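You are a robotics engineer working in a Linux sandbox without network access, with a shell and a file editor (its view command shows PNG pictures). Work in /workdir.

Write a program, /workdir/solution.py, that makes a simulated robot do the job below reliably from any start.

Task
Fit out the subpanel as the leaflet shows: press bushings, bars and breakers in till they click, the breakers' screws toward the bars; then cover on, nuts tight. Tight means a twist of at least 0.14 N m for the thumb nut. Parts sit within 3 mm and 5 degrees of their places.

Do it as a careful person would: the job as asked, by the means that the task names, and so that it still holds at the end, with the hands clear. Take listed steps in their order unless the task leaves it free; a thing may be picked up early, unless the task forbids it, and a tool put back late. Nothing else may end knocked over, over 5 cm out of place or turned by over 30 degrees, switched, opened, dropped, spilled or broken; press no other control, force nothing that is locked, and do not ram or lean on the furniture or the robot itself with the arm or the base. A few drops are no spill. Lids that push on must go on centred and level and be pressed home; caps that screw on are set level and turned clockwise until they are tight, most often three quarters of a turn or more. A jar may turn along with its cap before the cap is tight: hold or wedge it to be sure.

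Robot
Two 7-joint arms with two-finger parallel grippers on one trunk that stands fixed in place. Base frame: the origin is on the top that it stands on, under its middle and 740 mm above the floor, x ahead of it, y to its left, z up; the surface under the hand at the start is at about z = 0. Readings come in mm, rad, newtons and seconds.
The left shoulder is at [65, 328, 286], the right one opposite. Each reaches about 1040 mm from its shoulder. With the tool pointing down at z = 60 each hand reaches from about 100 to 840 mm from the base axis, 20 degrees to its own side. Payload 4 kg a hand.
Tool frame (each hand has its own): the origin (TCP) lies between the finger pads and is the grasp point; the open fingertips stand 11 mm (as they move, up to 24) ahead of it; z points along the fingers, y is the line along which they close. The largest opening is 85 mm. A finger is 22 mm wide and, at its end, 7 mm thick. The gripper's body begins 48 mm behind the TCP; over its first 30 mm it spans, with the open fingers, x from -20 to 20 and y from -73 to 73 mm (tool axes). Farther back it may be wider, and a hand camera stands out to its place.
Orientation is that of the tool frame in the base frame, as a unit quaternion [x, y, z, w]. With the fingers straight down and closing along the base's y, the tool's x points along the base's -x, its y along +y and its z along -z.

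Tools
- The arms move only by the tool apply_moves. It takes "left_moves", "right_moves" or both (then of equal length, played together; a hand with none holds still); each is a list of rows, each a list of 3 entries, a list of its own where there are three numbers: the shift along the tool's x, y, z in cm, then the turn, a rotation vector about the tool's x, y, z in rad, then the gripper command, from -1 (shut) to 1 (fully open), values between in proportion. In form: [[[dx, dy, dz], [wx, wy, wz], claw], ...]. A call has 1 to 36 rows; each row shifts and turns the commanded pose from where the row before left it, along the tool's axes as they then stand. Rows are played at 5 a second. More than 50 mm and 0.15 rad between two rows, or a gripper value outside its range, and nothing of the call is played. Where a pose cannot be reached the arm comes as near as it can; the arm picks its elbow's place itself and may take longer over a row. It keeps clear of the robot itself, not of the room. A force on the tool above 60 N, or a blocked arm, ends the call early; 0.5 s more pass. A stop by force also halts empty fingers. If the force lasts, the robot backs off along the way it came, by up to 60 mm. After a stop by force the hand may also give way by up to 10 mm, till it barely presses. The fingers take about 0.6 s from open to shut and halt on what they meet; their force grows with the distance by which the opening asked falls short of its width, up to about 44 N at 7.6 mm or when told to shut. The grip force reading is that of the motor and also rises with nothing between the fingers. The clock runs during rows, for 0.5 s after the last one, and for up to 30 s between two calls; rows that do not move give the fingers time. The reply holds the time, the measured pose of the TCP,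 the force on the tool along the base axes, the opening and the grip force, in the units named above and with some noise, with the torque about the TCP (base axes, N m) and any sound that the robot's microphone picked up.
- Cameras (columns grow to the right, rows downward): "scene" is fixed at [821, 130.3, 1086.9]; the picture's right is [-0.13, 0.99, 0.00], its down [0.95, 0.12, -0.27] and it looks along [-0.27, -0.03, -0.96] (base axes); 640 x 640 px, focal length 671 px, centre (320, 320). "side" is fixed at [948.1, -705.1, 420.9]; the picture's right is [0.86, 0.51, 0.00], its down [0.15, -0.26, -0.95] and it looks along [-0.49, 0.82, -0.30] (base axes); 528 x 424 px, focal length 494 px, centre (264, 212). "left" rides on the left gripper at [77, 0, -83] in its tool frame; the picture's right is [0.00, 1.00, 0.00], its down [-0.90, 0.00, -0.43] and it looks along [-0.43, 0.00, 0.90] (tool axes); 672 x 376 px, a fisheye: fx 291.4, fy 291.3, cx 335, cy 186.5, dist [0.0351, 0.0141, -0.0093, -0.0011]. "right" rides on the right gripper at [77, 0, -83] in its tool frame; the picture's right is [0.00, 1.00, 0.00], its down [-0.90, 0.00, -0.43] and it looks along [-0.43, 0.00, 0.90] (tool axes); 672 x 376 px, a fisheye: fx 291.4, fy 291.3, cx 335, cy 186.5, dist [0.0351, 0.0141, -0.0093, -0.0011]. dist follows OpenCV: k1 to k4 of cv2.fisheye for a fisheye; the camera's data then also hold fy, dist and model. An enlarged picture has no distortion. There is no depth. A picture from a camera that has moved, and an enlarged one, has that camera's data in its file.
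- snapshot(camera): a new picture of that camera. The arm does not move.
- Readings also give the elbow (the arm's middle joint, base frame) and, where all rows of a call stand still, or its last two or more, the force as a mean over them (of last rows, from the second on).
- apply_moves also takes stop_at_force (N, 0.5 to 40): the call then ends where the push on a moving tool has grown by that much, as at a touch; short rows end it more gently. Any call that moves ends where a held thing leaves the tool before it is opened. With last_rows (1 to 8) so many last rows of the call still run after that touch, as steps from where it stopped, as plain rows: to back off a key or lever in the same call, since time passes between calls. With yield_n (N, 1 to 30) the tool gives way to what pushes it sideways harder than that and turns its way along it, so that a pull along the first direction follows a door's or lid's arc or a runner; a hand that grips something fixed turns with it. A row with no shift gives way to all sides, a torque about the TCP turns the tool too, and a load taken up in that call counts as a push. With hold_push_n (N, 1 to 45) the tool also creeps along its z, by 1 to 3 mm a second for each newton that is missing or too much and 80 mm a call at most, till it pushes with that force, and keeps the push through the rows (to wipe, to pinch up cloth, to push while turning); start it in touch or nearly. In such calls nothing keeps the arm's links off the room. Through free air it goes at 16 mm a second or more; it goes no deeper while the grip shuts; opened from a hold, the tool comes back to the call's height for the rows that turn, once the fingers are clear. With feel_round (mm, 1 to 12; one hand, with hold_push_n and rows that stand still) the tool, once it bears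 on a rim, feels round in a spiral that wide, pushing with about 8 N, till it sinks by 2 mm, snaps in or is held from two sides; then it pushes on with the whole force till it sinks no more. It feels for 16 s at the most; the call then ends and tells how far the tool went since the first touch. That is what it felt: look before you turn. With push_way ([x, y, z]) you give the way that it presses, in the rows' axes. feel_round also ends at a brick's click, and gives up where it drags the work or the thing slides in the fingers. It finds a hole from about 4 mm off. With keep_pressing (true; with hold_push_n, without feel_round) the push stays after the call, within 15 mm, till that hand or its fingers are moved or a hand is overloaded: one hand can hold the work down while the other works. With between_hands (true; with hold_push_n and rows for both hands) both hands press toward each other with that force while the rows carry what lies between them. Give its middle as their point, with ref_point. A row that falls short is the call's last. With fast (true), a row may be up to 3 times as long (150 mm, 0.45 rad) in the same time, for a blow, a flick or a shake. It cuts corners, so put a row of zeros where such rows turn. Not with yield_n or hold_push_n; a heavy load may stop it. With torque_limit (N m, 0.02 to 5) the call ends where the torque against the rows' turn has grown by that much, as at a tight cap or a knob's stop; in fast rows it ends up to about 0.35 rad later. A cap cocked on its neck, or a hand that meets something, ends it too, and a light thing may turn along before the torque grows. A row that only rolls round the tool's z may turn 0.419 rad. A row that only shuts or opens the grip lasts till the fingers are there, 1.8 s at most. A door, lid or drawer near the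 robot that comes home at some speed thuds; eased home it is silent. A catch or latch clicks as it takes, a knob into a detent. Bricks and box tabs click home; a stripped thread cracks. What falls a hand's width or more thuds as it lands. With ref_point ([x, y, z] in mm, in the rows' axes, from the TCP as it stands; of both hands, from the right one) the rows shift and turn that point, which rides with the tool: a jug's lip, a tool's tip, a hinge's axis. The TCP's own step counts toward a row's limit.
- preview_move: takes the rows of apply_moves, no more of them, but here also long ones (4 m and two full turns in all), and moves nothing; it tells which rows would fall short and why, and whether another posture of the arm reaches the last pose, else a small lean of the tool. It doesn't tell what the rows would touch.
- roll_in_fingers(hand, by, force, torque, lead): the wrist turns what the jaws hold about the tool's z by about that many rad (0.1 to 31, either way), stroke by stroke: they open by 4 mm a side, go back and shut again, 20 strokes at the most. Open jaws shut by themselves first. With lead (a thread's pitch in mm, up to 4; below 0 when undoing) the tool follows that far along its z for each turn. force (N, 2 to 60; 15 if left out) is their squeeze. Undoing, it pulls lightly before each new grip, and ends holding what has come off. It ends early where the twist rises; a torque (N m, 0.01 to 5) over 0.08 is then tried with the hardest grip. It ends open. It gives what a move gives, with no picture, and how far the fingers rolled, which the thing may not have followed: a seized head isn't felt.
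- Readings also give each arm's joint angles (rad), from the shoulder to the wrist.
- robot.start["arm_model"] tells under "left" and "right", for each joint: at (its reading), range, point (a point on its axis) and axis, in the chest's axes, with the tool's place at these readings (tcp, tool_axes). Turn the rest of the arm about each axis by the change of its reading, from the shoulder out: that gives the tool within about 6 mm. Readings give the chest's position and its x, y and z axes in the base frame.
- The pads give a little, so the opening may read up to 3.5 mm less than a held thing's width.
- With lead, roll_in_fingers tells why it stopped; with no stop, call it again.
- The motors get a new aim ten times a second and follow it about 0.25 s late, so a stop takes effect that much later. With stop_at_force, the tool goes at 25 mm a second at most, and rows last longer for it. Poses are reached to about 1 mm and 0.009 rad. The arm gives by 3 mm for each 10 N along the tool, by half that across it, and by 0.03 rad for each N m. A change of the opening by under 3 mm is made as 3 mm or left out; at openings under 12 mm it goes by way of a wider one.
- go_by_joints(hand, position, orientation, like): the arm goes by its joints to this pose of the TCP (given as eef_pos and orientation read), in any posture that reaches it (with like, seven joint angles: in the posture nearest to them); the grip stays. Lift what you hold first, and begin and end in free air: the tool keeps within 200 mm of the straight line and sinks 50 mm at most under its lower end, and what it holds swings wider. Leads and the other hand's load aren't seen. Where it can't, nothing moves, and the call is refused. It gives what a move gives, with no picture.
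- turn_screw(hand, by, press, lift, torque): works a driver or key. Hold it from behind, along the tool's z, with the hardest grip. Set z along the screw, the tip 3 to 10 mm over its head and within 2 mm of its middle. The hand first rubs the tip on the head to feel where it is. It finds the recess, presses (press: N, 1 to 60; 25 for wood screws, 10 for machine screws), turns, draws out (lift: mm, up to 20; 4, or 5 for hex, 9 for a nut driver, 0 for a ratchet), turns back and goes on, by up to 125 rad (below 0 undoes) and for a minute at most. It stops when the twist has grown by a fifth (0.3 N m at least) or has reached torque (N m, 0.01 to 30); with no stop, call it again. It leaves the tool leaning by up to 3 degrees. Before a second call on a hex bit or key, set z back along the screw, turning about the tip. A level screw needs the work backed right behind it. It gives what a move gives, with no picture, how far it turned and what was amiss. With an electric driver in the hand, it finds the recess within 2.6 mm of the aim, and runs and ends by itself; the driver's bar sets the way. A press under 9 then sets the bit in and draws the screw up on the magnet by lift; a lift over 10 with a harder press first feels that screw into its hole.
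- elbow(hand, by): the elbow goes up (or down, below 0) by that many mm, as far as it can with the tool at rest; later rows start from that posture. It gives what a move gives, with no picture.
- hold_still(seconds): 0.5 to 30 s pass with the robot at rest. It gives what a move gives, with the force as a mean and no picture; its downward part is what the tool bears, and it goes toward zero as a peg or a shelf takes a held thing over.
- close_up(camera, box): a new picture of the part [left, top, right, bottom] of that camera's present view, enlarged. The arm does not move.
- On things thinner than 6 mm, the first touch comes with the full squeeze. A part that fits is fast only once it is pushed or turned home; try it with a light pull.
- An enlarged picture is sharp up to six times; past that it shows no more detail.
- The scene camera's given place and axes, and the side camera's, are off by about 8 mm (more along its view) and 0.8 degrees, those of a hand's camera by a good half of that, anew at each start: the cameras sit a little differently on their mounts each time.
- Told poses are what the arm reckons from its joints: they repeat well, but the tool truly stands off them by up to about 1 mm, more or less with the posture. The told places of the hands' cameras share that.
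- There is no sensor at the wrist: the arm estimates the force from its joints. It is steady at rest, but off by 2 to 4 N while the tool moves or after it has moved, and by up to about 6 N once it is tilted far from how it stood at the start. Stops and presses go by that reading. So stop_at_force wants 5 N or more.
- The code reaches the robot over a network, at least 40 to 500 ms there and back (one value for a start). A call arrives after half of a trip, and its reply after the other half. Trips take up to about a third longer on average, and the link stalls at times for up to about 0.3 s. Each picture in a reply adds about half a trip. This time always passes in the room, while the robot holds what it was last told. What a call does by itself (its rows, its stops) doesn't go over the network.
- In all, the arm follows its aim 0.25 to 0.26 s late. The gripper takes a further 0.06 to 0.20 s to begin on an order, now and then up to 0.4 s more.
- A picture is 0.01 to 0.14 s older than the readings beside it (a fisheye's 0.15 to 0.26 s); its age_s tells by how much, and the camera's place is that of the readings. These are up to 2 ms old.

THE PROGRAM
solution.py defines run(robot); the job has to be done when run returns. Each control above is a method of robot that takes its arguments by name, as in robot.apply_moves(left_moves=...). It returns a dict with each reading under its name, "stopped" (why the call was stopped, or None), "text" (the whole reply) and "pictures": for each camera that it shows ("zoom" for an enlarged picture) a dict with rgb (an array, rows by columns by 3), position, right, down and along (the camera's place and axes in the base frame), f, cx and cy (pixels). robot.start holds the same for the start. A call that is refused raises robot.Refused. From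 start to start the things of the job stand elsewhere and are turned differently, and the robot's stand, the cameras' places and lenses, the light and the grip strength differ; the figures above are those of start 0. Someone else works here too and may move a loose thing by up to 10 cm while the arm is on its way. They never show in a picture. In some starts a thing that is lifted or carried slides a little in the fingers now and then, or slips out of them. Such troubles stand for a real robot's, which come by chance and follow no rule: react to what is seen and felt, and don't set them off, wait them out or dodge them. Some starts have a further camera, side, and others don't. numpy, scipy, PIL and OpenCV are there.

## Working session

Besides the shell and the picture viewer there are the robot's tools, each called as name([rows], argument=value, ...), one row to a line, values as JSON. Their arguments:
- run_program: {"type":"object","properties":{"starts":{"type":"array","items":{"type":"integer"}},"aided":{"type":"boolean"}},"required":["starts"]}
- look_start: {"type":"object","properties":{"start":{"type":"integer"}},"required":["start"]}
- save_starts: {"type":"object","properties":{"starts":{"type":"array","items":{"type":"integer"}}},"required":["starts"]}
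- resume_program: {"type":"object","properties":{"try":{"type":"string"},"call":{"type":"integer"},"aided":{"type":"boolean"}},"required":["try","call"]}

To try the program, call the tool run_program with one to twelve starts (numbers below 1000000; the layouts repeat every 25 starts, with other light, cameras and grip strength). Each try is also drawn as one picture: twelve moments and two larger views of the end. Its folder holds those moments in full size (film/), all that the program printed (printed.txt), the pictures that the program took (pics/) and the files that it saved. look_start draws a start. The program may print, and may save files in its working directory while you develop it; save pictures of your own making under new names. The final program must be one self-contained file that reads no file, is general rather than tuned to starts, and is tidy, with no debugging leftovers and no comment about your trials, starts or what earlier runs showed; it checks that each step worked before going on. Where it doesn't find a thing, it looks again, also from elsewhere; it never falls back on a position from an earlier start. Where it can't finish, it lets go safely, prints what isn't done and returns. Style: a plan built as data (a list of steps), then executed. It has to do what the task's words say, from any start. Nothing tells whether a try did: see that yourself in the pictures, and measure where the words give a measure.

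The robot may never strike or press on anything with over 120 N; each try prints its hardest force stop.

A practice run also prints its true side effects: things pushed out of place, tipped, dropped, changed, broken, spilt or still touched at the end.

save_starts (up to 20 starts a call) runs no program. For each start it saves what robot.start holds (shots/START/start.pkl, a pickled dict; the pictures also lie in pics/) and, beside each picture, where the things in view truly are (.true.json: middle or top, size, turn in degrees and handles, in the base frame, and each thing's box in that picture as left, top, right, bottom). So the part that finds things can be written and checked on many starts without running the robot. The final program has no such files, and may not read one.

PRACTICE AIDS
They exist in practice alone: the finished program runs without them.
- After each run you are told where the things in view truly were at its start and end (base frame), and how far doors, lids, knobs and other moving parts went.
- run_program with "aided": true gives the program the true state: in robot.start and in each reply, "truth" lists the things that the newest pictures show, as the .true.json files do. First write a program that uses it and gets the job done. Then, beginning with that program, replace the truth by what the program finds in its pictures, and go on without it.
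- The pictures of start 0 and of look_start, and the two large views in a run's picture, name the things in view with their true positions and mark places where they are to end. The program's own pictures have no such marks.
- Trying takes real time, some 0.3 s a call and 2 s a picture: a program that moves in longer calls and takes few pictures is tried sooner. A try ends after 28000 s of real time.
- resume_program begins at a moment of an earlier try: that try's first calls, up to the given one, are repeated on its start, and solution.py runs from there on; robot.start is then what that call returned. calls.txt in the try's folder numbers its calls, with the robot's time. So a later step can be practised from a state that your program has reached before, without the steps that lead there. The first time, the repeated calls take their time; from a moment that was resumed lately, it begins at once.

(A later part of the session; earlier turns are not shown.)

```bash
cd /workdir/dev/src; cat h_planning.py
```

```text
# ---------------------------------------------------------------- choosing grips

LOOK_BACK, HOVER, STANDOFF, STEEPEST = 90.0, 70.0, 50.0, 48 * DEG
EYE, PAD = (77, 0, -83), np.array(list(product(range(-10, 11, 2), [0], range(-21, 0, 2))))


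@dataclass(eq=False)
class Grip:
    """The tool's frame in the frame of the part that it holds."""
    kind: Kind
    frame: np.ndarray
    width: float
    seats: bool
    cost: float = 0.0
    measured: bool = False

    def hand(self, tool, wider=0.0):
        return hand_shape(round(min(85, self.width + wider), 1)).blocks(tool)

    def part(self, tool):
        return Part(self.kind, tool @ inverse(self.frame))

    def body(self, tool):
        return np.r_[self.hand(tool), self.part(tool).blocks]


@lru_cache(None)
def grips(kind):
    """Every way to take a part of this kind with enough of the pads, without touching it elsewhere."""
    found, solid = [], kind.shape.blocks(np.eye(4))
    for clamp, step, side, back in product(kind.clamps, range(24), (1, -1), (0, 2.5, 5)):
        approach = turn(clamp.axis * step * 15 * DEG) @ (X if clamp.axis[2] else -Z)
        place = clamp.centre + approach * (clamp.depth - back - fingertip(clamp.width))
        frame = pose(place, np.c_[np.cross(side * clamp.axis, approach), side * clamp.axis, approach])
        cost = clamp.cost + 0.4 * back + 0.3 * min(step % 6, -step % 6) + 0.12 * abs(clamp.centre[0]) * clamp.seats
        grip = Grip(kind, frame, clamp.width, clamp.seats, cost)
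        pad = carry(frame, PAD + (0, side * (clamp.width / 2 - 1.2), fingertip(clamp.width)))
        touched = (outside(pad, solid).max(2) < 0).any(0).mean()
        if back <= clamp.depth + 1 and touched > 0.05 and distances(grip.hand(frame, 2), solid, 1).min() > -0.3:
            found.append(grip)
    return found


@dataclass(eq=False)
class Move:
    """Where a hand is to go with a grip, and how wide it opens there."""
    cost: float
    hand: str
    tool: np.ndarray
    grip: Grip
    wider: float = 0.0
    part: Part = None
    taker: Grip = None

    @property
    def opening(self):
        return min(85.0, self.grip.width + self.wider)


def cheapest(options, judge, enough, limit=np.inf):
    """The best of the first `enough` feasible moves; an option is a least cost and the judge's arguments."""
    moves = []
    for least, *arguments in sorted(options, key=lambda option: option[0]):
        if least >= limit or len(moves) == enough:
            break
        move = judge(*arguments)
        if move:
            move.cost += least
            moves.append(move)
            limit = min(limit, move.cost)
    return min(moves, key=lambda move: move.cost, default=None)


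@lru_cache(None)
def takers(grip):
    """The seating grips that another hand can take while this one holds, each with its cost."""
    given, found = np.concatenate([grip.hand(grip.frame)] + [grip.hand(backed(grip.frame, back), 12) for back in (0, 25)]), []
    for taker in grips(grip.kind):
        if taker.seats and taker.frame[2, 2] < -0.9 and taker.frame[:3, 2] @ grip.frame[:3, 2] < 0.55:
            room = distances(given, taker.hand(taker.frame), 10).min()
            for back in (0, 25, STANDOFF):
                if room > 2.5:
                    room = min(room, distances(grip.hand(grip.frame), taker.hand(backed(taker.frame, back), 14), 10).min())
            if room > 2.5:
                found.append((taker.cost + 6 * tilt_of(taker.frame) + tightness(room, 10), taker))
    return found


def tightness(room, wanted):
    return 3 * max(0.0, 1 - room / wanted) ** 2


def hidden(points, tool, screens):
    """The share of the points that the camera on the tool cannot see."""
    return np.any([shape.hides(frame, carry(tool, EYE), points) for shape, frame, _ in screens], 0).mean()


class Planner:
    """Plans how a part gets to its seat, for the bench as it now stands.  `failures` are tool frames to avoid."""

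    def __init__(self, rig, world, step, failures, without=None):
        self.rig, self.world, self.step, self.failures = rig, world, step, failures
        self.obstacles, self.seat = world.obstacles(without), world.panel @ step.seat
        self.seating, self.handing, self.setting_down, self.free_spots = (
            lru_cache(None)(method) for method in (self.seating, self.handing, self.setting_down, self.free_spots))

    def strain(self, hand, *tools):
        """The cost of the arm's postures for these frames, the first of which is where it works."""
        arm, slack, room = self.rig.arms[hand], 1.0, 30.0
        for tool in tools:
            angles = arm.posture(tool)
            if angles is None:
                return None
            slack, room = min(slack, arm.slack(angles)), min(room, arm.room(angles, self.obstacles))
            if slack < 0.12 or room < 6:
                return None
        failed = sum(distance < 15 and angle < 0.4 for distance, angle in (gap(tools[0], tool) for tool in self.failures))
        return tightness(slack, 0.6) + 2 * tightness(room, 30) + 3 * failed ** 2

    def detour(self, hand, tool):
        distance, angle = gap(self.rig.tool(hand), tool)
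        return 0.001 * distance + 0.15 * angle + 0.6 * (distance > 130 or angle > 0.2)

    def looking(self, place):
        """The move that shows the place to a hand's camera, or None."""
        ring, screens = place + circle(0, 0, 22, 0, 8), self.world.screens()

        def judge(hand, tool):
            strain = self.strain(hand, tool, shifted(tool, Z * 40))
            if strain is None or distances(hand_shape(85).blocks(tool), self.obstacles).min() < 30:
                return None
            return Move(strain + 3 * hidden(ring, tool, screens), hand, tool, None)

        options = []
        for hand, yaw, lean, distance in product(HANDS, range(0, 360, 30), (0, -20, 20), (240, 320)):
            tool = self.world.cameras.aim(hand, place, distance, yaw * DEG, lean * DEG)
            options.append((self.detour(hand, tool) + abs(lean) / 40 + distance / 160, hand, tool))
        return cheapest(options, judge, 20)

    def lowering(self, hand, grip, tool, least):
        """The move that brings a held part straight down to the tool's frame and lets it go, or None."""
        for wider in (10, 6):
            stations = [grip.hand(shifted(tool, Z * up), more) for up in (0, 15, 35) for more in (0, wider)]
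            room = distances(np.concatenate(stations), self.obstacles, 4).min()
            if room > (1.5 if wider > 6 else least):
                strain = self.strain(hand, tool, shifted(tool, Z * HOVER))
                return None if strain is None else Move(strain + tightness(room, 4), hand, tool, grip, wider)
        return None

    def seating(self, hand, grip):
        if not grip.seats or grip.kind is not self.step.kind or tilt_of(grip.frame) > self.step.steepest:
            return None
        tools = [self.seat @ same @ grip.frame for same in grip.kind.symmetries]
        return cheapest([(6 * tilt_of(tool) + self.detour(hand, tool), tool) for tool in tools],
                        lambda tool: self.lowering(hand, grip, tool, -2.0 if grip.measured else 0.5), 6)

    def retaking(self):
        """The move that would grip a part which lies on the seat, or None."""
        options = [(grip.cost + 6 * tilt_of(grip.frame), hand, grip) for hand, grip in product(HANDS, grips(self.step.kind))]
        return cheapest(options, self.seating, 8)

    def handing(self, hand, grip):
        """The move that offers the part to the other hand, which can then seat it; or None."""
        def judge(taker):
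            seating = self.seating(OTHER[hand], taker)
            move = self.meeting(hand, grip, taker) if seating else None
            if move:
                move.cost += seating.cost - 6 * tilt_of(taker.frame)
            return move

        return cheapest(takers(grip), judge, 4) if grip.kind is self.step.kind else None

    def meeting(self, hand, grip, taker):
        """Where two hands with these grips can meet, low over the board and beside the panel."""
        across = unit(grip.frame[:3, 2] - taker.frame[:3, 2])
        down = unit(grip.frame[:3, 2] + taker.frame[:3, 2] + 1e-3 * np.cross(across, taker.frame[:3, 1]))
        down = unit(down - across * (down @ across))

        def judge(place, yaw):
            way = turn(Z * yaw) @ Y * -SIDE[hand]
            frame = pose(place, np.c_[-Z, way, np.cross(-Z, way)] @ np.c_[down, across, np.cross(down, across)].T)
            giver, receiver = (frame @ pose(-grip.kind.shape.middle) @ each.frame for each in (grip, taker))
            if distances(np.r_[grip.body(giver), taker.hand(receiver, 14)], self.obstacles, 20).min() < 20:
                return None
            strains = (self.strain(hand, giver, backed(giver, 70)), self.strain(OTHER[hand], receiver, backed(receiver, STANDOFF)))
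            return None if None in strains else Move(sum(strains), hand, giver, grip, 12, taker=taker)

        places = [(cost + rise / 100, carry(self.world.bench, (x, y, 120 + rise))) for rise in (0, 50) for cost, x, y in (
            (0, 230, -70), (0.2, 230, 30), (0.3, -240, -40), (0.6, 60, -160), (0.7, -80, -160), (2, 0, 0))]
        return cheapest([(cost + abs(yaw), place, yaw) for cost, place in places for yaw in (0, -0.45, 0.45)], judge, 3, 3.0)

    def free_spots(self, kind):
        """Places on the board with room all round and within easy reach, each with its cost."""
        spots = np.array(list(product(np.arange(-310, 311, 20), np.arange(-170, 71, 20), [0])), float)
        spots, half = carry(self.world.bench, spots), 0.75 * kind.shape.radius
        cubes = np.c_[spots + Z * 35, np.tile([half, half, 30, *self.world.bench[:3, :3].ravel()], (len(spots), 1))]
        rooms = distances(cubes, self.obstacles[len(BENCH.boxes) - len(CLEATS):], 45)
        reaches = np.min([np.linalg.norm((spots - arm.shoulder)[:, :2], axis=1) for arm in self.rig.arms.values()], 0)
        costs = [tightness(room, 40) + max(0, abs(reach - 480) - 110) / 30 for room, reach in zip(rooms, reaches)]
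        chosen = []
        for k in np.argsort(costs):
            if rooms[k] > 4 and all(np.linalg.norm(spots[k] - spot) > 70 for _, spot in chosen):
                chosen.append((costs[k], spots[k]))
        return chosen[:8]

    def setting_down(self, hand, grip):
        """The move that lays the part on a free spot, or None.

        It is set upright if the grip allows; else it is laid across the arm, where a leaning hand gets at it best.
        The cover goes back onto its rails.  A part that has slid up the fingers may be let go a little high.
        """
        kind, options = grip.kind, []
        if kind is COVER:
            tools = [self.world.bench @ COVER_REST @ same @ grip.frame for same in kind.symmetries]
            options = [(self.detour(hand, tool), tool) for tool in tools]
        for (rest, _), (cost, spot) in product(kind.rests, self.free_spots(kind) if kind.small else ()):
            outward = unit((spot - self.rig.arms[hand].shoulder) * [1, 1, 0])
            for frame in turned_about(kind.shape, rest, spot + Z * 3, 30 * DEG):
                tool, lying = frame @ grip.frame, 5 * (1 - rest[2, 2]) + 2 * abs(frame[:3, 2] @ outward)
                if tilt_of(tool) < STEEPEST:
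                    options.append((cost + lying + tilt_of(tool) + self.detour(hand, tool), tool))
        if grip.measured:
            options += [(cost + 20, shifted(tool, Z * 12)) for cost, tool in options]
        return cheapest(options, lambda tool: self.lowering(hand, grip, tool, 1.0), 3)

    def sequels(self, grip):
        """The ways to go on from a grip, each with its least cost."""
        if grip.kind is not self.step.kind:
            return [(0, self.setting_down)]
        tilt = tilt_of(grip.frame)
        ways = [(16 + 6 * (tilt > STEEPEST), self.setting_down), (4, self.handing)]
        return ways + [(2 * tilt, self.seating)] * bool(grip.seats and tilt <= self.step.steepest)

    def picking(self, parts, hands=HANDS):
        """The best move to take one of the parts, or None."""
        around = {part: self.world.obstacles(part) for part in parts}
        screens = {part: self.world.screens(part) for part in parts}

        @lru_cache(None)
        def access(part, grip, same):
            """The cost of getting the fingers to the grip and how much wider they open for it; or None."""
            tool = part.frame @ part.kind.aliases[same] @ grip.frame
            if distances(grip.hand(tool, 9), around[part], 1).min() < 0.7:
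                return None
            rooms = {wider: distances(np.concatenate([grip.hand(tool)] + [
                grip.hand(backed(tool, back), wider) for back in (0, 18, 45, LOOK_BACK)]), around[part], 5).min() for wider in (16, 9)}
            cost, wider = min((tightness(room, 5) + (wider < 16), wider) for wider, room in rooms.items())
            cost += 3 * hidden(part.corners + Z * 3, backed(tool, LOOK_BACK), screens[part])
            return (cost, wider) if rooms[wider] > 0.7 else None

        def judge(part, grip, same, hand, tool, sequel):
            way_in = access(part, grip, same)
            strain = way_in and self.strain(hand, tool, backed(tool, LOOK_BACK), shifted(tool, Z * 80))
            after = None if strain is None else sequel(hand, grip)
            return after and Move(way_in[0] + strain + after.cost, hand, tool, grip, way_in[1], part)

        options = []
        for part in parts:
            for same, grip in product(range(len(part.kind.aliases)), grips(part.kind)):
                tool = part.frame @ part.kind.aliases[same] @ grip.frame
                if tilt_of(tool) < STEEPEST:
                    cost = grip.cost + 2 * tilt_of(tool) + 8 * max(0, 0.55 - part.score)
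                    options += [(cost + least + self.detour(hand, tool), part, grip, same, hand, tool, sequel)
                                for hand, (least, sequel) in product(hands, self.sequels(grip))]
        return cheapest(options, judge, 60)

    def next_pick(self):
        """The move to take a part for the step, one that has dropped into the panel first, or else one in its way."""
        seats = [self.world.panel @ step.seat for step in PLAN if step.kind is self.step.kind and step is not self.step]
        wanted = [part for part in self.world.loose
                  if part.kind is self.step.kind and not any(part.lies_on(seat, 7) for seat in seats)]
        strays = [part for part in wanted if self.world.over_panel(part.corners).any()]
        nearby = [part for part in self.world.loose if part.kind.clamps and part.kind.small and part not in wanted
                  and not self.world.over_panel(part.middle) and any(part.distance(other) < 25 for other in wanted)]
        return self.picking(strays) or self.picking(wanted) or self.picking(nearby)
```

```bash
cd /workdir/dev/src; sed -n 1,290p i_job.py
```

```text
# ---------------------------------------------------------------- doing the job

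PATIENCE, NUT_TWIST, NUT_PITCH, NUT_TRAVEL = 12, 0.25, 0.8, 4.2
FAILED_FITS = (ArithmeticError, IndexError, ValueError, cv2.error)
PROBES = [0 * Z] + [circle(0, 0, radius, 0, 8)[k] for radius in (1.7, 3.4) for k in (0, 4, 2, 6, 1, 5, 3, 7)]


class Lost(Trouble):
    """A part was looked for everywhere and not found."""


class Job:
    """held: the grip of each hand that holds something; failures: tool frames that did not serve in this step."""

    def __init__(self, robot):
        self.rig = Rig(robot)
        self.cameras = Cameras(self.rig)
        self.world = World(self.rig, self.cameras)
        self.held, self.failures, self.step = {}, [], None
        self.unfound, self.retakes, self.turned_over = {}, 0, False

    def planner(self):
        return Planner(self.rig, self.world, self.step, self.failures)

    # ---- getting about

    def move(self, hand, goal, opening=None):
        width = round(max(self.rig.width(hand), opening or 0))
        body = self.held[hand].body if hand in self.held else hand_shape(width).blocks
        self.rig.travel(hand, goal, body, np.r_[self.world.obstacles(), self.rig.blocks(OTHER[hand])], opening)

    def rise(self, hand, by):
        self.rig.sure(self.rig.go(hand, shifted(self.rig.aims[hand], Z * by), step=25))

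    def park(self, *hands):
        for hand in hands:
            bearing, arm = SIDE[hand] * 65 * DEG, self.rig.arms[hand]
            goal = fingers_down(np.r_[arm.shoulder[:2], HIGH] + turn(Z * bearing) @ X * 430, bearing)
            if self.world.bench is None:
                self.rise(hand, HIGH - self.rig.tool(hand)[2, 3])
                if self.rig.joints(hand)[1] < -0.2:
                    self.rise(hand, 30)
                    self.rig.sure(self.rig.by_joints(hand, goal, arm.posture(goal)))
            if gap(self.rig.tool(hand), goal)[0] > 20:
                self.move(hand, goal)

    # ---- getting ready

    def panel_sighting(self, camera, rough):
        view = self.cameras.look(camera, carry(rough, PANEL.shape.corners))
        score, frame = sight_panel(view, rough)
        if score < 0.5:
            raise Trouble(f"the {camera} camera does not show the panel clearly")
        return view.told, frame

    def calibrate(self, hand, rough):
        """Looks at the panel from three sides, and at the own fingers; gives the panel's frame."""
        arm, tools, sightings, pads = self.rig.arms[hand], [], [], []

        def ease(tool):
            angles = arm.posture(raised(tool, HIGH))
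            return -1 if angles is None else min(0.25, arm.slack(angles))

        for yaw, lean in ((70, 0), (0, -22), (-70, 0)):
            bearing = heading(rough[:3, 3] - arm.shoulder) + SIDE[hand] * yaw * DEG
            tools.append(max((self.cameras.aim(hand, rough[:3, 3] + Z * 25, 270, bearing, (lean + more) * DEG)
                              for more in (0, -12, 12, -24, 24)), key=ease))
        self.move(hand, raised(tools[0], HIGH))
        for tool in tools:
            self.rig.travel(hand, tool, hand_shape(85).blocks, np.r_[self.world.stand, BENCH.blocks(shifted(rough, Z * 100))])
            sightings.append(self.panel_sighting(hand, rough))
            view = self.cameras.look(hand, carry(self.rig.tool(hand), ball(PADS.middle, 65) * [0.4, 1, 0.4]))
            score, frame = sight_pads(view, self.rig.tool(hand))
            if score > 0.6:
                pads.append((view.told, frame, self.rig.tool(hand)))
        if not pads:
            raise Trouble(f"the {hand} camera does not show its fingers clearly")
        self.park(hand)
        return self.cameras.align(hand, sightings, pads)

    def get_ready(self):
        """Finds the panel, and corrects the three cameras' places by it."""
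        self.park(*HANDS)
        self.cameras.mounts.update({camera: np.eye(4) for camera in self.cameras.mounts})
        rough = find_panel(self.cameras.overview())
        told, seen = self.panel_sighting("scene", rough)
        mean = np.mean([self.calibrate(hand, rough) for hand in HANDS], 0)
        panel = pose(mean[:3, 3], turn(Z * heading(mean[:3, 0])))
        self.cameras.mounts["scene"] = inverse(told) @ panel @ inverse(seen) @ told
        self.world.panel, self.world.bench = panel, raised(panel, BOARD_TOP)

    # ---- knowing where everything is

    def look_for(self, lead):
        move = self.planner().looking(lead.middle)
        if move is None:
            return []
        self.failures.append(move.tool)
        self.park(OTHER[move.hand])
        self.move(move.hand, move.tool, 85)
        return self.world.discover(move.hand, lead)

    def follow_up(self, kind, leads):
        """Looks at one lead after another while a part of the kind is missing; gives what was seen."""
        found = []
        for lead in leads:
            try:
                found += self.look_for(lead)
            except Trouble:
                self.recover()
            if not self.world.missing(kind):
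                break
        return found

    def hunt(self, kinds):
        """Looks with the hands' cameras for what is missing of these kinds, in the likeliest places first."""
        world, found = self.world, []
        for leads in (world.changes, world.leads_to, world.hints, world.everywhere):
            for kind in kinds:
                if world.missing(kind) and (leads != world.everywhere or kind is self.step.kind):
                    if leads == world.hints:
                        self.park(*HANDS)
                    found += self.follow_up(kind, leads(kind))
            world.admit(found, FAINT if leads == world.everywhere else LIKELY)
        self.unfound.update({kind: world.missing(kind) for kind in kinds})

    def at_hand(self):
        return [part for part in self.world.loose if part.kind is self.step.kind]

    def take_stock(self):
        """Accounts for every part, since one that is not known of could be knocked or built in."""
        self.park(*HANDS)
        self.world.survey()
        if not self.at_hand():
            self.unfound.pop(self.step.kind, None)
        self.hunt([kind for kinds in FAMILIES for kind in kinds
                   if kind.clamps and self.world.missing(kind) > self.unfound.get(kind, 0)])
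        self.unfound = {kind: min(count, self.world.missing(kind)) for kind, count in self.unfound.items()}
        self.world.leads = []
        if not self.at_hand():
            raise Lost(f"no {self.step.kind.name} is seen")

    # ---- taking, passing on and letting go

    def holds(self, hand):
        return self.rig.asked[hand] == 0 and self.rig.width(hand) > 6

    def holds_squarely(self, hand, grip):
        return self.holds(hand) and -4.5 < self.rig.width(hand) - grip.width < 2.5

    def keeps(self, hand):
        if not self.holds(hand):
            raise Trouble(f"the {self.held[hand].kind.name} has left the {hand} hand")

    def close_on(self, hand, grip, tool, opening):
        """Goes in, feeling for anything in the way, and shuts the fingers."""
        start = backed(tool, 30)
        self.rig.sure(self.rig.go(hand, start, opening))
        self.rig.settle(hand, start)
        stopped = self.rig.go(hand, tool, step=5, stop_at_force=10)["stopped"]
        fault = f"did not get to the {grip.kind.name}: {stopped}"
        if gap(self.rig.tool(hand), tool)[0] < 3:
            self.rig.grip(hand, 0)
            if self.holds_squarely(hand, grip):
                self.held[hand] = grip
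                return
            fault = f"shut to {self.rig.width(hand)} mm, not on the {grip.kind.name}"
            self.rig.grip(hand, opening)
        self.failures.append(tool)
        self.rig.go(hand, start, step=25)
        raise Trouble(f"the {hand} hand {fault}")

    def choose(self):
        """The next move to take a part; where there is none, the parts are first looked at again from close by."""
        move = self.planner().next_pick()
        if move is None:
            for part in self.at_hand():
                self.world.doubt(part)
            self.hunt([self.step.kind])
            move = self.planner().next_pick()
        if move is None:
            raise Trouble(f"no {self.step.kind.name} can be taken")
        return move

    def pick(self, move):
        hand, part = move.hand, move.part
        self.park(OTHER[hand])
        for _ in range(3):
            self.failures.append(move.tool)
            self.move(hand, backed(move.tool, LOOK_BACK), move.opening)
            steady = self.world.inspect(hand, part)
            self.failures.pop()
            move = self.planner().picking([part], [hand])
            if move is None:
                raise Trouble(f"the {part.kind.name} lies otherwise than it seemed")
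            distance, angle = gap(self.rig.tool(hand), backed(move.tool, LOOK_BACK))
            if steady and distance < 30 and angle < 0.3:
                break
        self.move(hand, backed(move.tool, LOOK_BACK), move.opening)
        try:
            if not steady:
                raise Trouble(f"the sightings of the {part.kind.name} do not agree")
            self.close_on(hand, move.grip, move.tool, move.opening)
        except Trouble:
            self.world.mistrust(part)
            raise
        self.world.take(part)
        self.rise(hand, max(30, 100 - part.corners[:, 2].min()))

    def examine(self, hand, holder):
        """Measures with one hand's camera how the part sits in the holder's fingers."""
        grip, tool = self.held[holder], self.rig.tool(holder)
        if not self.holds_squarely(holder, grip):
            raise Trouble(f"the {grip.kind.name} has slipped in the {holder} hand")
        expected = grip.part(tool)
        view = self.cameras.look(hand, np.r_[expected.corners, ball(expected.middle, grip.kind.shape.radius + 8)])
        seen = in_fingers(expected, tool, carry(tool, Z * (fingertip(grip.width) - 5)), view, hand == holder)
        if seen.score < 0.25:
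            raise Trouble(f"the {grip.kind.name} is not seen in the {holder} hand")
        self.held[holder] = Grip(seen.kind, inverse(seen.frame) @ tool, grip.width, grip.seats, measured=True)
        return seen

    def hand_over(self, move):
        giver, taker, opening = move.hand, OTHER[move.hand], min(85, move.taker.width + 14)
        self.move(giver, move.tool)
        for _ in range(2):
            tool = self.held[giver].part(self.rig.tool(giver)).frame @ move.taker.frame
            self.move(taker, backed(tool, STANDOFF), opening)
            part = self.examine(taker, giver)
            distance, angle = gap(tool, part.frame @ move.taker.frame)
            if part.kind is not move.taker.kind or angle > 1:
                self.park(taker)
                return
            if distance < 5 and angle < 0.1:
                break
        tool = part.frame @ move.taker.frame
        if distances(move.taker.hand(tool, 14), self.rig.blocks(giver)).min() < 1:
            raise Trouble(f"the {part.kind.name} has slid too far to be passed on")
        self.close_on(taker, move.taker, tool, opening)
        del self.held[giver]
        self.rig.grip(giver, move.opening)
        self.rig.sure(self.rig.go(giver, backed(self.rig.tool(giver), 70), step=25))
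        self.park(giver)

    def lower(self, hand, tool, beyond):
        """Goes down to the tool's frame and beyond until something is felt."""
        self.rig.go(hand, shifted(tool, -Z * beyond), step=2.5, stop_at_force=7)
        self.keeps(hand)

    def height_over(self, hand, tool):
        return self.rig.tool(hand)[2, 3] - tool[2, 3]

    def release(self, hand):
        """Counts the held part as lying where it now is."""
        part = self.held.pop(hand).part(self.rig.tool(hand))
        part.score = SURE
        self.world.loose.append(part)
        return part

    def let_go(self, hand, opening):
        for _ in range(3):
            if self.rig.force(hand)[2] > 8:
                self.rig.go(hand, shifted(self.rig.aims[hand], Z * (self.rig.force(hand)[2] - 4) / STIFFNESS))
        part = self.release(hand)
        self.rig.grip(hand, opening)
        return part

    def set_down(self, hand):
        move = self.planner().setting_down(hand, self.held[hand])
        if move is None:
            raise Trouble(f"there is no room to lay the {self.held[hand].kind.name} down")
        self.failures.append(move.tool)
        self.move(hand, shifted(move.tool, Z * HOVER))
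        self.rig.sure(self.rig.go(hand, shifted(move.tool, Z * 25)))
        self.lower(hand, move.tool, 14)
        self.let_go(hand, max(move.opening, self.rig.width(hand) + 8))
        self.rise(hand, LOOK_BACK)

    # ---- bringing a part to its seat

    def in_hand(self, hand):
        return [self.held[hand].part(self.rig.tool(hand)).screen] if hand in self.held else []

    def sight_open_panel(self, hand):
        self.world.measure_panel(hand, self.in_hand(hand))

    def sight_row(self, hand):
        self.world.measure_row(hand, self.in_hand(hand))

    def sight_stud(self, hand):
```

```bash
cd /workdir/dev/src; sed -n 291,560p i_job.py
```

```text
        if hand in self.held:
            self.world.measure_stud(hand, self.step.place, self.in_hand(hand))

    def hover(self, hand):
        """Measures the held part and its seat from just above; gives the move that seats it."""
        for _ in range(3):
            move = self.planner().seating(hand, self.held[hand])
            if move:
                self.move(hand, shifted(move.tool, Z * HOVER))
                self.examine(hand, hand)
                self.step.sight(self, hand)
                move = self.planner().seating(hand, self.held[hand])
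            if move and gap(self.rig.tool(hand), move.tool)[1] < 0.3:
                return move
        raise Trouble(f"the {self.step.kind.name} sits badly in the {hand} hand")

    def probe(self, hand, tool):
        """Touches down at the tool's frame, then all round it while the part stands on the rim of its seat."""
        step, clicks, touches = self.step, self.rig.clicks, []

        def touch(offset):
            target = shifted(tool, self.world.panel[:3, :3] @ (offset + np.array(step.aside) / 4))
            if touches:
                clear = tool[2, 3] + max(step.touch + 7, self.height_over(hand, tool) + 3)
                self.rise(hand, clear - self.rig.aims[hand][2, 3])
            self.rig.sure(self.rig.go(hand, raised(target, self.rig.aims[hand][2, 3])))
            self.lower(hand, target, 6)
            if step.forces and self.rig.clicks == clicks and step.play < self.height_over(hand, tool) - step.touch < 5:
                self.rig.push(hand, step.forces[0])
            return self.height_over(hand, tool) - step.touch

        for offset in PROBES:
            height = touch(offset)
            touches.append((height + 0.15 * np.linalg.norm(offset), offset))
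            if self.rig.clicks > clicks:
                return height < 4
            if height < max(step.play, np.median([each for each, _ in touches]) - 2.5):
                return True
        return touch(min(touches, key=lambda each: each[0])[1]) < 4

    def bring_home(self, hand):
        """Lowers the held part into its seat; gives the move that has it there."""
        for _ in range(2):
            move = self.hover(hand)
            beside = shifted(move.tool, self.world.panel[:3, :3] @ self.step.aside + Z * self.step.above)
            self.rig.sure(self.rig.go(hand, shifted(beside, Z * (HOVER - self.step.above))))
            if not self.rig.go(hand, beside, step=5, stop_at_force=10)["stopped"]:
                drift = (self.rig.tool(hand) - beside)[:3, 3] * [1, 1, 0]
                if self.probe(hand, shifted(move.tool, -drift)):
                    return move
            self.keeps(hand)
            self.rise(hand, HOVER - self.height_over(hand, move.tool))
        self.failures.append(move.tool)
        self.unfound.clear()
        self.world.leads.append(Part(self.step.kind, self.world.panel @ self.step.seat, SURE))
        raise Trouble(f"the {self.step.kind.name} does not go into its place")

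    def in_place(self, hand, part, within=3.5):
        """Whether the hand's camera shows the part on the step's seat."""
        seat = self.world.panel @ self.step.seat
        view = self.cameras.look(hand, ball(carry(seat, part.kind.shape.middle), part.kind.shape.radius + 15))
        seen = near_seat(part.kind, seat, view, self.world.screens(part)[1:])
        if seen.score > 0.3:
            part.frame = seen.frame
        return seen.score > 0.25 and seen.lies_on(seat, within)

    def retake(self):
        """Grips a part that has come to lie on the step's seat; gives the move that has it there, or None."""
        step, seat = self.step, self.world.panel @ self.step.seat
        part = next((part for part in self.at_hand() if part.lies_on(seat, 9)), None)
        may_be_fast = step.kind is NUT or (step.forces and self.clicked())
        if part is None or (self.retakes > 1 and not may_be_fast):
            return None
        self.retakes += 1
        move = Planner(self.rig, self.world, step, self.failures, part).retaking()
        if move:
            self.failures.append(move.tool)
            self.park(OTHER[move.hand])
            self.move(move.hand, shifted(move.tool, Z * LOOK_BACK), move.opening)
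            step.sight(self, move.hand)
        if not (move and self.in_place(move.hand, part, step.leeway)):
            raise Trouble(f"the {step.kind.name} lies badly on its seat")
        move.tool = self.world.panel @ step.seat @ inverse(seat) @ move.tool
        self.close_on(move.hand, move.grip, shifted(move.tool, Z * step.touch / 2), move.opening)
        self.world.take(part)
        return move

    # ---- making it fast

    def clicked(self):
        """Whether more clicks were heard than the parts that are known to be in account for."""
        return self.rig.clicks > len(self.world.seats)

    def press_from_above(self, hand, yaw):
        """Presses on the part with the tips of the shut fingers until it clicks."""
        top = carry(self.world.panel @ self.step.seat, self.step.top)
        tool, clicks = fingers_down(top + Z * fingertip(0), yaw), self.rig.clicks
        self.rig.grip(hand, 0)
        self.rig.sure(self.rig.go(hand, shifted(tool, Z * 15)))
        self.rig.go(hand, shifted(tool, -Z * 5), step=2.5, stop_at_force=7)
        for force in (30, 38, 45):
            if self.rig.clicks == clicks:
                self.rig.push(hand, force)
        for _ in range(6):
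            if self.rig.clicks == clicks and 35 < self.rig.force(hand)[2] < 51:
                self.rig.go(hand, shifted(self.rig.aims[hand], -Z * 1.5))
        self.rig.go(hand, shifted(tool, Z * HOVER), step=20)

    def press_in(self, move, clicks):
        """Presses the part until it clicks: in the grip first, then with shut fingers from above."""
        hand = move.hand
        for force in self.step.forces:
            if self.rig.clicks == clicks:
                self.rig.push(hand, force)
        part = self.let_go(hand, move.opening)
        self.rise(hand, HOVER)
        if self.rig.clicks == clicks:
            if not self.in_place(hand, part):
                raise Trouble(f"the {part.kind.name} stands badly in its place")
            self.press_from_above(hand, heading(move.tool[:3, 0]))
        if not self.clicked():
            raise Trouble(f"the {part.kind.name} did not click")
        return part

    def lay_on(self, move, _):
        self.rig.push(move.hand, 10)
        part = self.let_go(move.hand, move.opening)
        self.rise(move.hand, HOVER + 40)
        if not self.in_place(move.hand, part):
            raise Trouble("the cover does not lie flat on the panel")
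        return part

    def roll(self, hand):
        """Turns the nut until the twist stops it at once; gives how far each go went that ended on the twist."""
        twists = []
        for _ in range(6):
            reply = self.rig.call("roll_in_fingers", hand=hand, by=24, force=20, torque=NUT_TWIST, lead=NUT_PITCH)
            if "twist" in (reply["stopped"] or ""):
                twists.append(reply["fingers rolled"])
            if reply["stopped"] and reply["fingers rolled"] < 1:
                break
        return twists

    def screw_on(self, move, _):
        """Tightens the nut.  One that is upside down looks no different, but slides down the stud."""
        hand = move.hand
        self.rig.push(hand, 5)
        if move.grip.measured and not self.turned_over and self.height_over(hand, move.tool) < 0.35 * NUT_TRAVEL:
            self.held[hand], self.turned_over = Grip(NUT, NUT.flip @ move.grip.frame, move.grip.width, False), True
            self.rise(hand, HOVER)
            raise Trouble("the nut is upside down")
        nut, twists = self.release(hand), self.roll(hand)
        self.rig.grip(hand, max(move.opening, self.rig.width(hand)))
        self.rise(hand, HOVER)
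        if not self.in_place(hand, nut, self.step.leeway):
            raise Trouble("the nut is not on its stud")
        if not twists and (nut.frame - self.world.panel @ self.step.seat)[2, 3] < NUT_TRAVEL / 3:
            nut.frame = nut.frame @ NUT.flip
        if not twists or twists[-1] > 1:
            raise Trouble("the nut is not tight")
        return nut

    # ---- one step of the plan

    def advance(self):
        """Brings the step nearer to its end; tells whether it is done."""
        clicks, move = self.rig.clicks, None
        if not self.held:
            self.take_stock()
            move = self.retake()
            if move is None:
                self.pick(self.choose())
        if move is None:
            (hand, grip), planner = next(iter(self.held.items())), self.planner()
            if planner.seating(hand, grip):
                move = self.bring_home(hand)
            elif planner.handing(hand, grip):
                self.hand_over(planner.handing(hand, grip))
            else:
                self.set_down(hand)
        if move:
            self.world.build_in(self.step.action(self, move, clicks), self.step.seat)
        return move is not None

    def fit_part(self, step):
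        if step is not self.step:
            self.step, self.failures, self.retakes, self.turned_over = step, [], 0, False
        if not any(self.advance() for _ in range(10)):
            raise Trouble(f"the {step.kind.name} cannot be brought upright")

    def recover(self):
        """Notes where a part was dropped, lays down what is still held and takes the hands clear."""
        for hand in sorted(HANDS, key=lambda hand: hand in self.held):
            tool = self.rig.tool(hand)
            if hand in self.held:
                self.rig.grip(hand, 0)
                if not self.holds(hand):
                    grip = self.held.pop(hand)
                    self.world.leads.append(self.world.fallen(grip.kind, grip.part(tool).frame, SURE))
            if tool[2, 3] < 170:
                self.rig.go(hand, shifted(tool, Z * 60), step=20)
            if hand in self.held:
                self.set_down(hand)
            self.park(hand)

    def persist(self, name, action):
        """Tries an action until it works, tidying up after each failure; tells whether it did."""
        spent = 0
        while spent < PATIENCE:
            try:
                if spent:
                    self.recover()
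                action()
                return True
            except (Trouble, *FAILED_FITS) as trouble:
                print(f"{name}: {trouble}")
                spent += 4 if isinstance(trouble, Lost) else 1
        return False


# ---------------------------------------------------------------- the plan

@dataclass(eq=False)
class Step:
    """One part to go to its place, which is given in the panel's frame.

    The part comes down `aside` from its seat until it is `above` it, and first bears on it `touch` mm high,
    or up to `play` higher.  It is pressed with the `forces` in the grip, and after that on its `top`.
    It counts as on its seat when it is seen within `leeway`.  The hand may lean by `steepest`.
    """
    name: str
    kind: Kind
    place: tuple
    action: callable = Job.press_in
    sight: callable = Job.sight_open_panel
    aside: tuple = (0, 0, 0)
    above: float = 12.0
    touch: float = 0.0
    play: float = 1.8
    forces: tuple = ()
    top: tuple = (0, 0, 0)
    leeway: float = 3.5
    steepest: float = 32 * DEG

    @property
    def seat(self):
        return pose(self.place)


PLAN = [
    *(Step(f"bushing {number}", KINDS["bushing"], (x, y, 2.0), touch=1.4, forces=(15, 24), top=(0, 0, 16))
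      for number, (x, y) in enumerate(HOLES, 1)),
    *(Step(name, KINDS[name], (x, y, FLOOR), touch=2.8, forces=(15, 24, 32), top=(0, 0, 21))
      for name, (x, y) in HOLDERS.items()),
    *(Step(f"{rating} breaker in slot {int(slot)}", KINDS[f"{rating} breaker"], (slot_x(slot), 0, SLOT_FLOOR),
           aside=(2.5, 0, 0), touch=1.7, forces=(15, 24, 32), top=(0, -9, 58), steepest=20 * DEG)
      for rating, slot in SLOTS),
    Step("cover", COVER, (0, 0, RIM), Job.lay_on, Job.sight_row, above=26, play=6, steepest=8 * DEG),
    *(Step(f"thumb nut {number}", NUT, (x, y, RIM + 2), Job.screw_on, Job.sight_stud, above=18, touch=NUT_TRAVEL,
           leeway=7, steepest=5 * DEG) for number, (x, y) in enumerate(STUDS, 1)),
]


def run(robot):
    job, left = Job(robot), list(PLAN)
    if job.persist("getting ready", job.get_ready):
        while left and job.persist(left[0].name, partial(job.fit_part, left[0])):
            left.pop(0)
    job.persist("taking the hands clear", job.recover)
    print("Not done: " + ", ".join(step.name for step in left) if left else "The subpanel is fitted out.")
```

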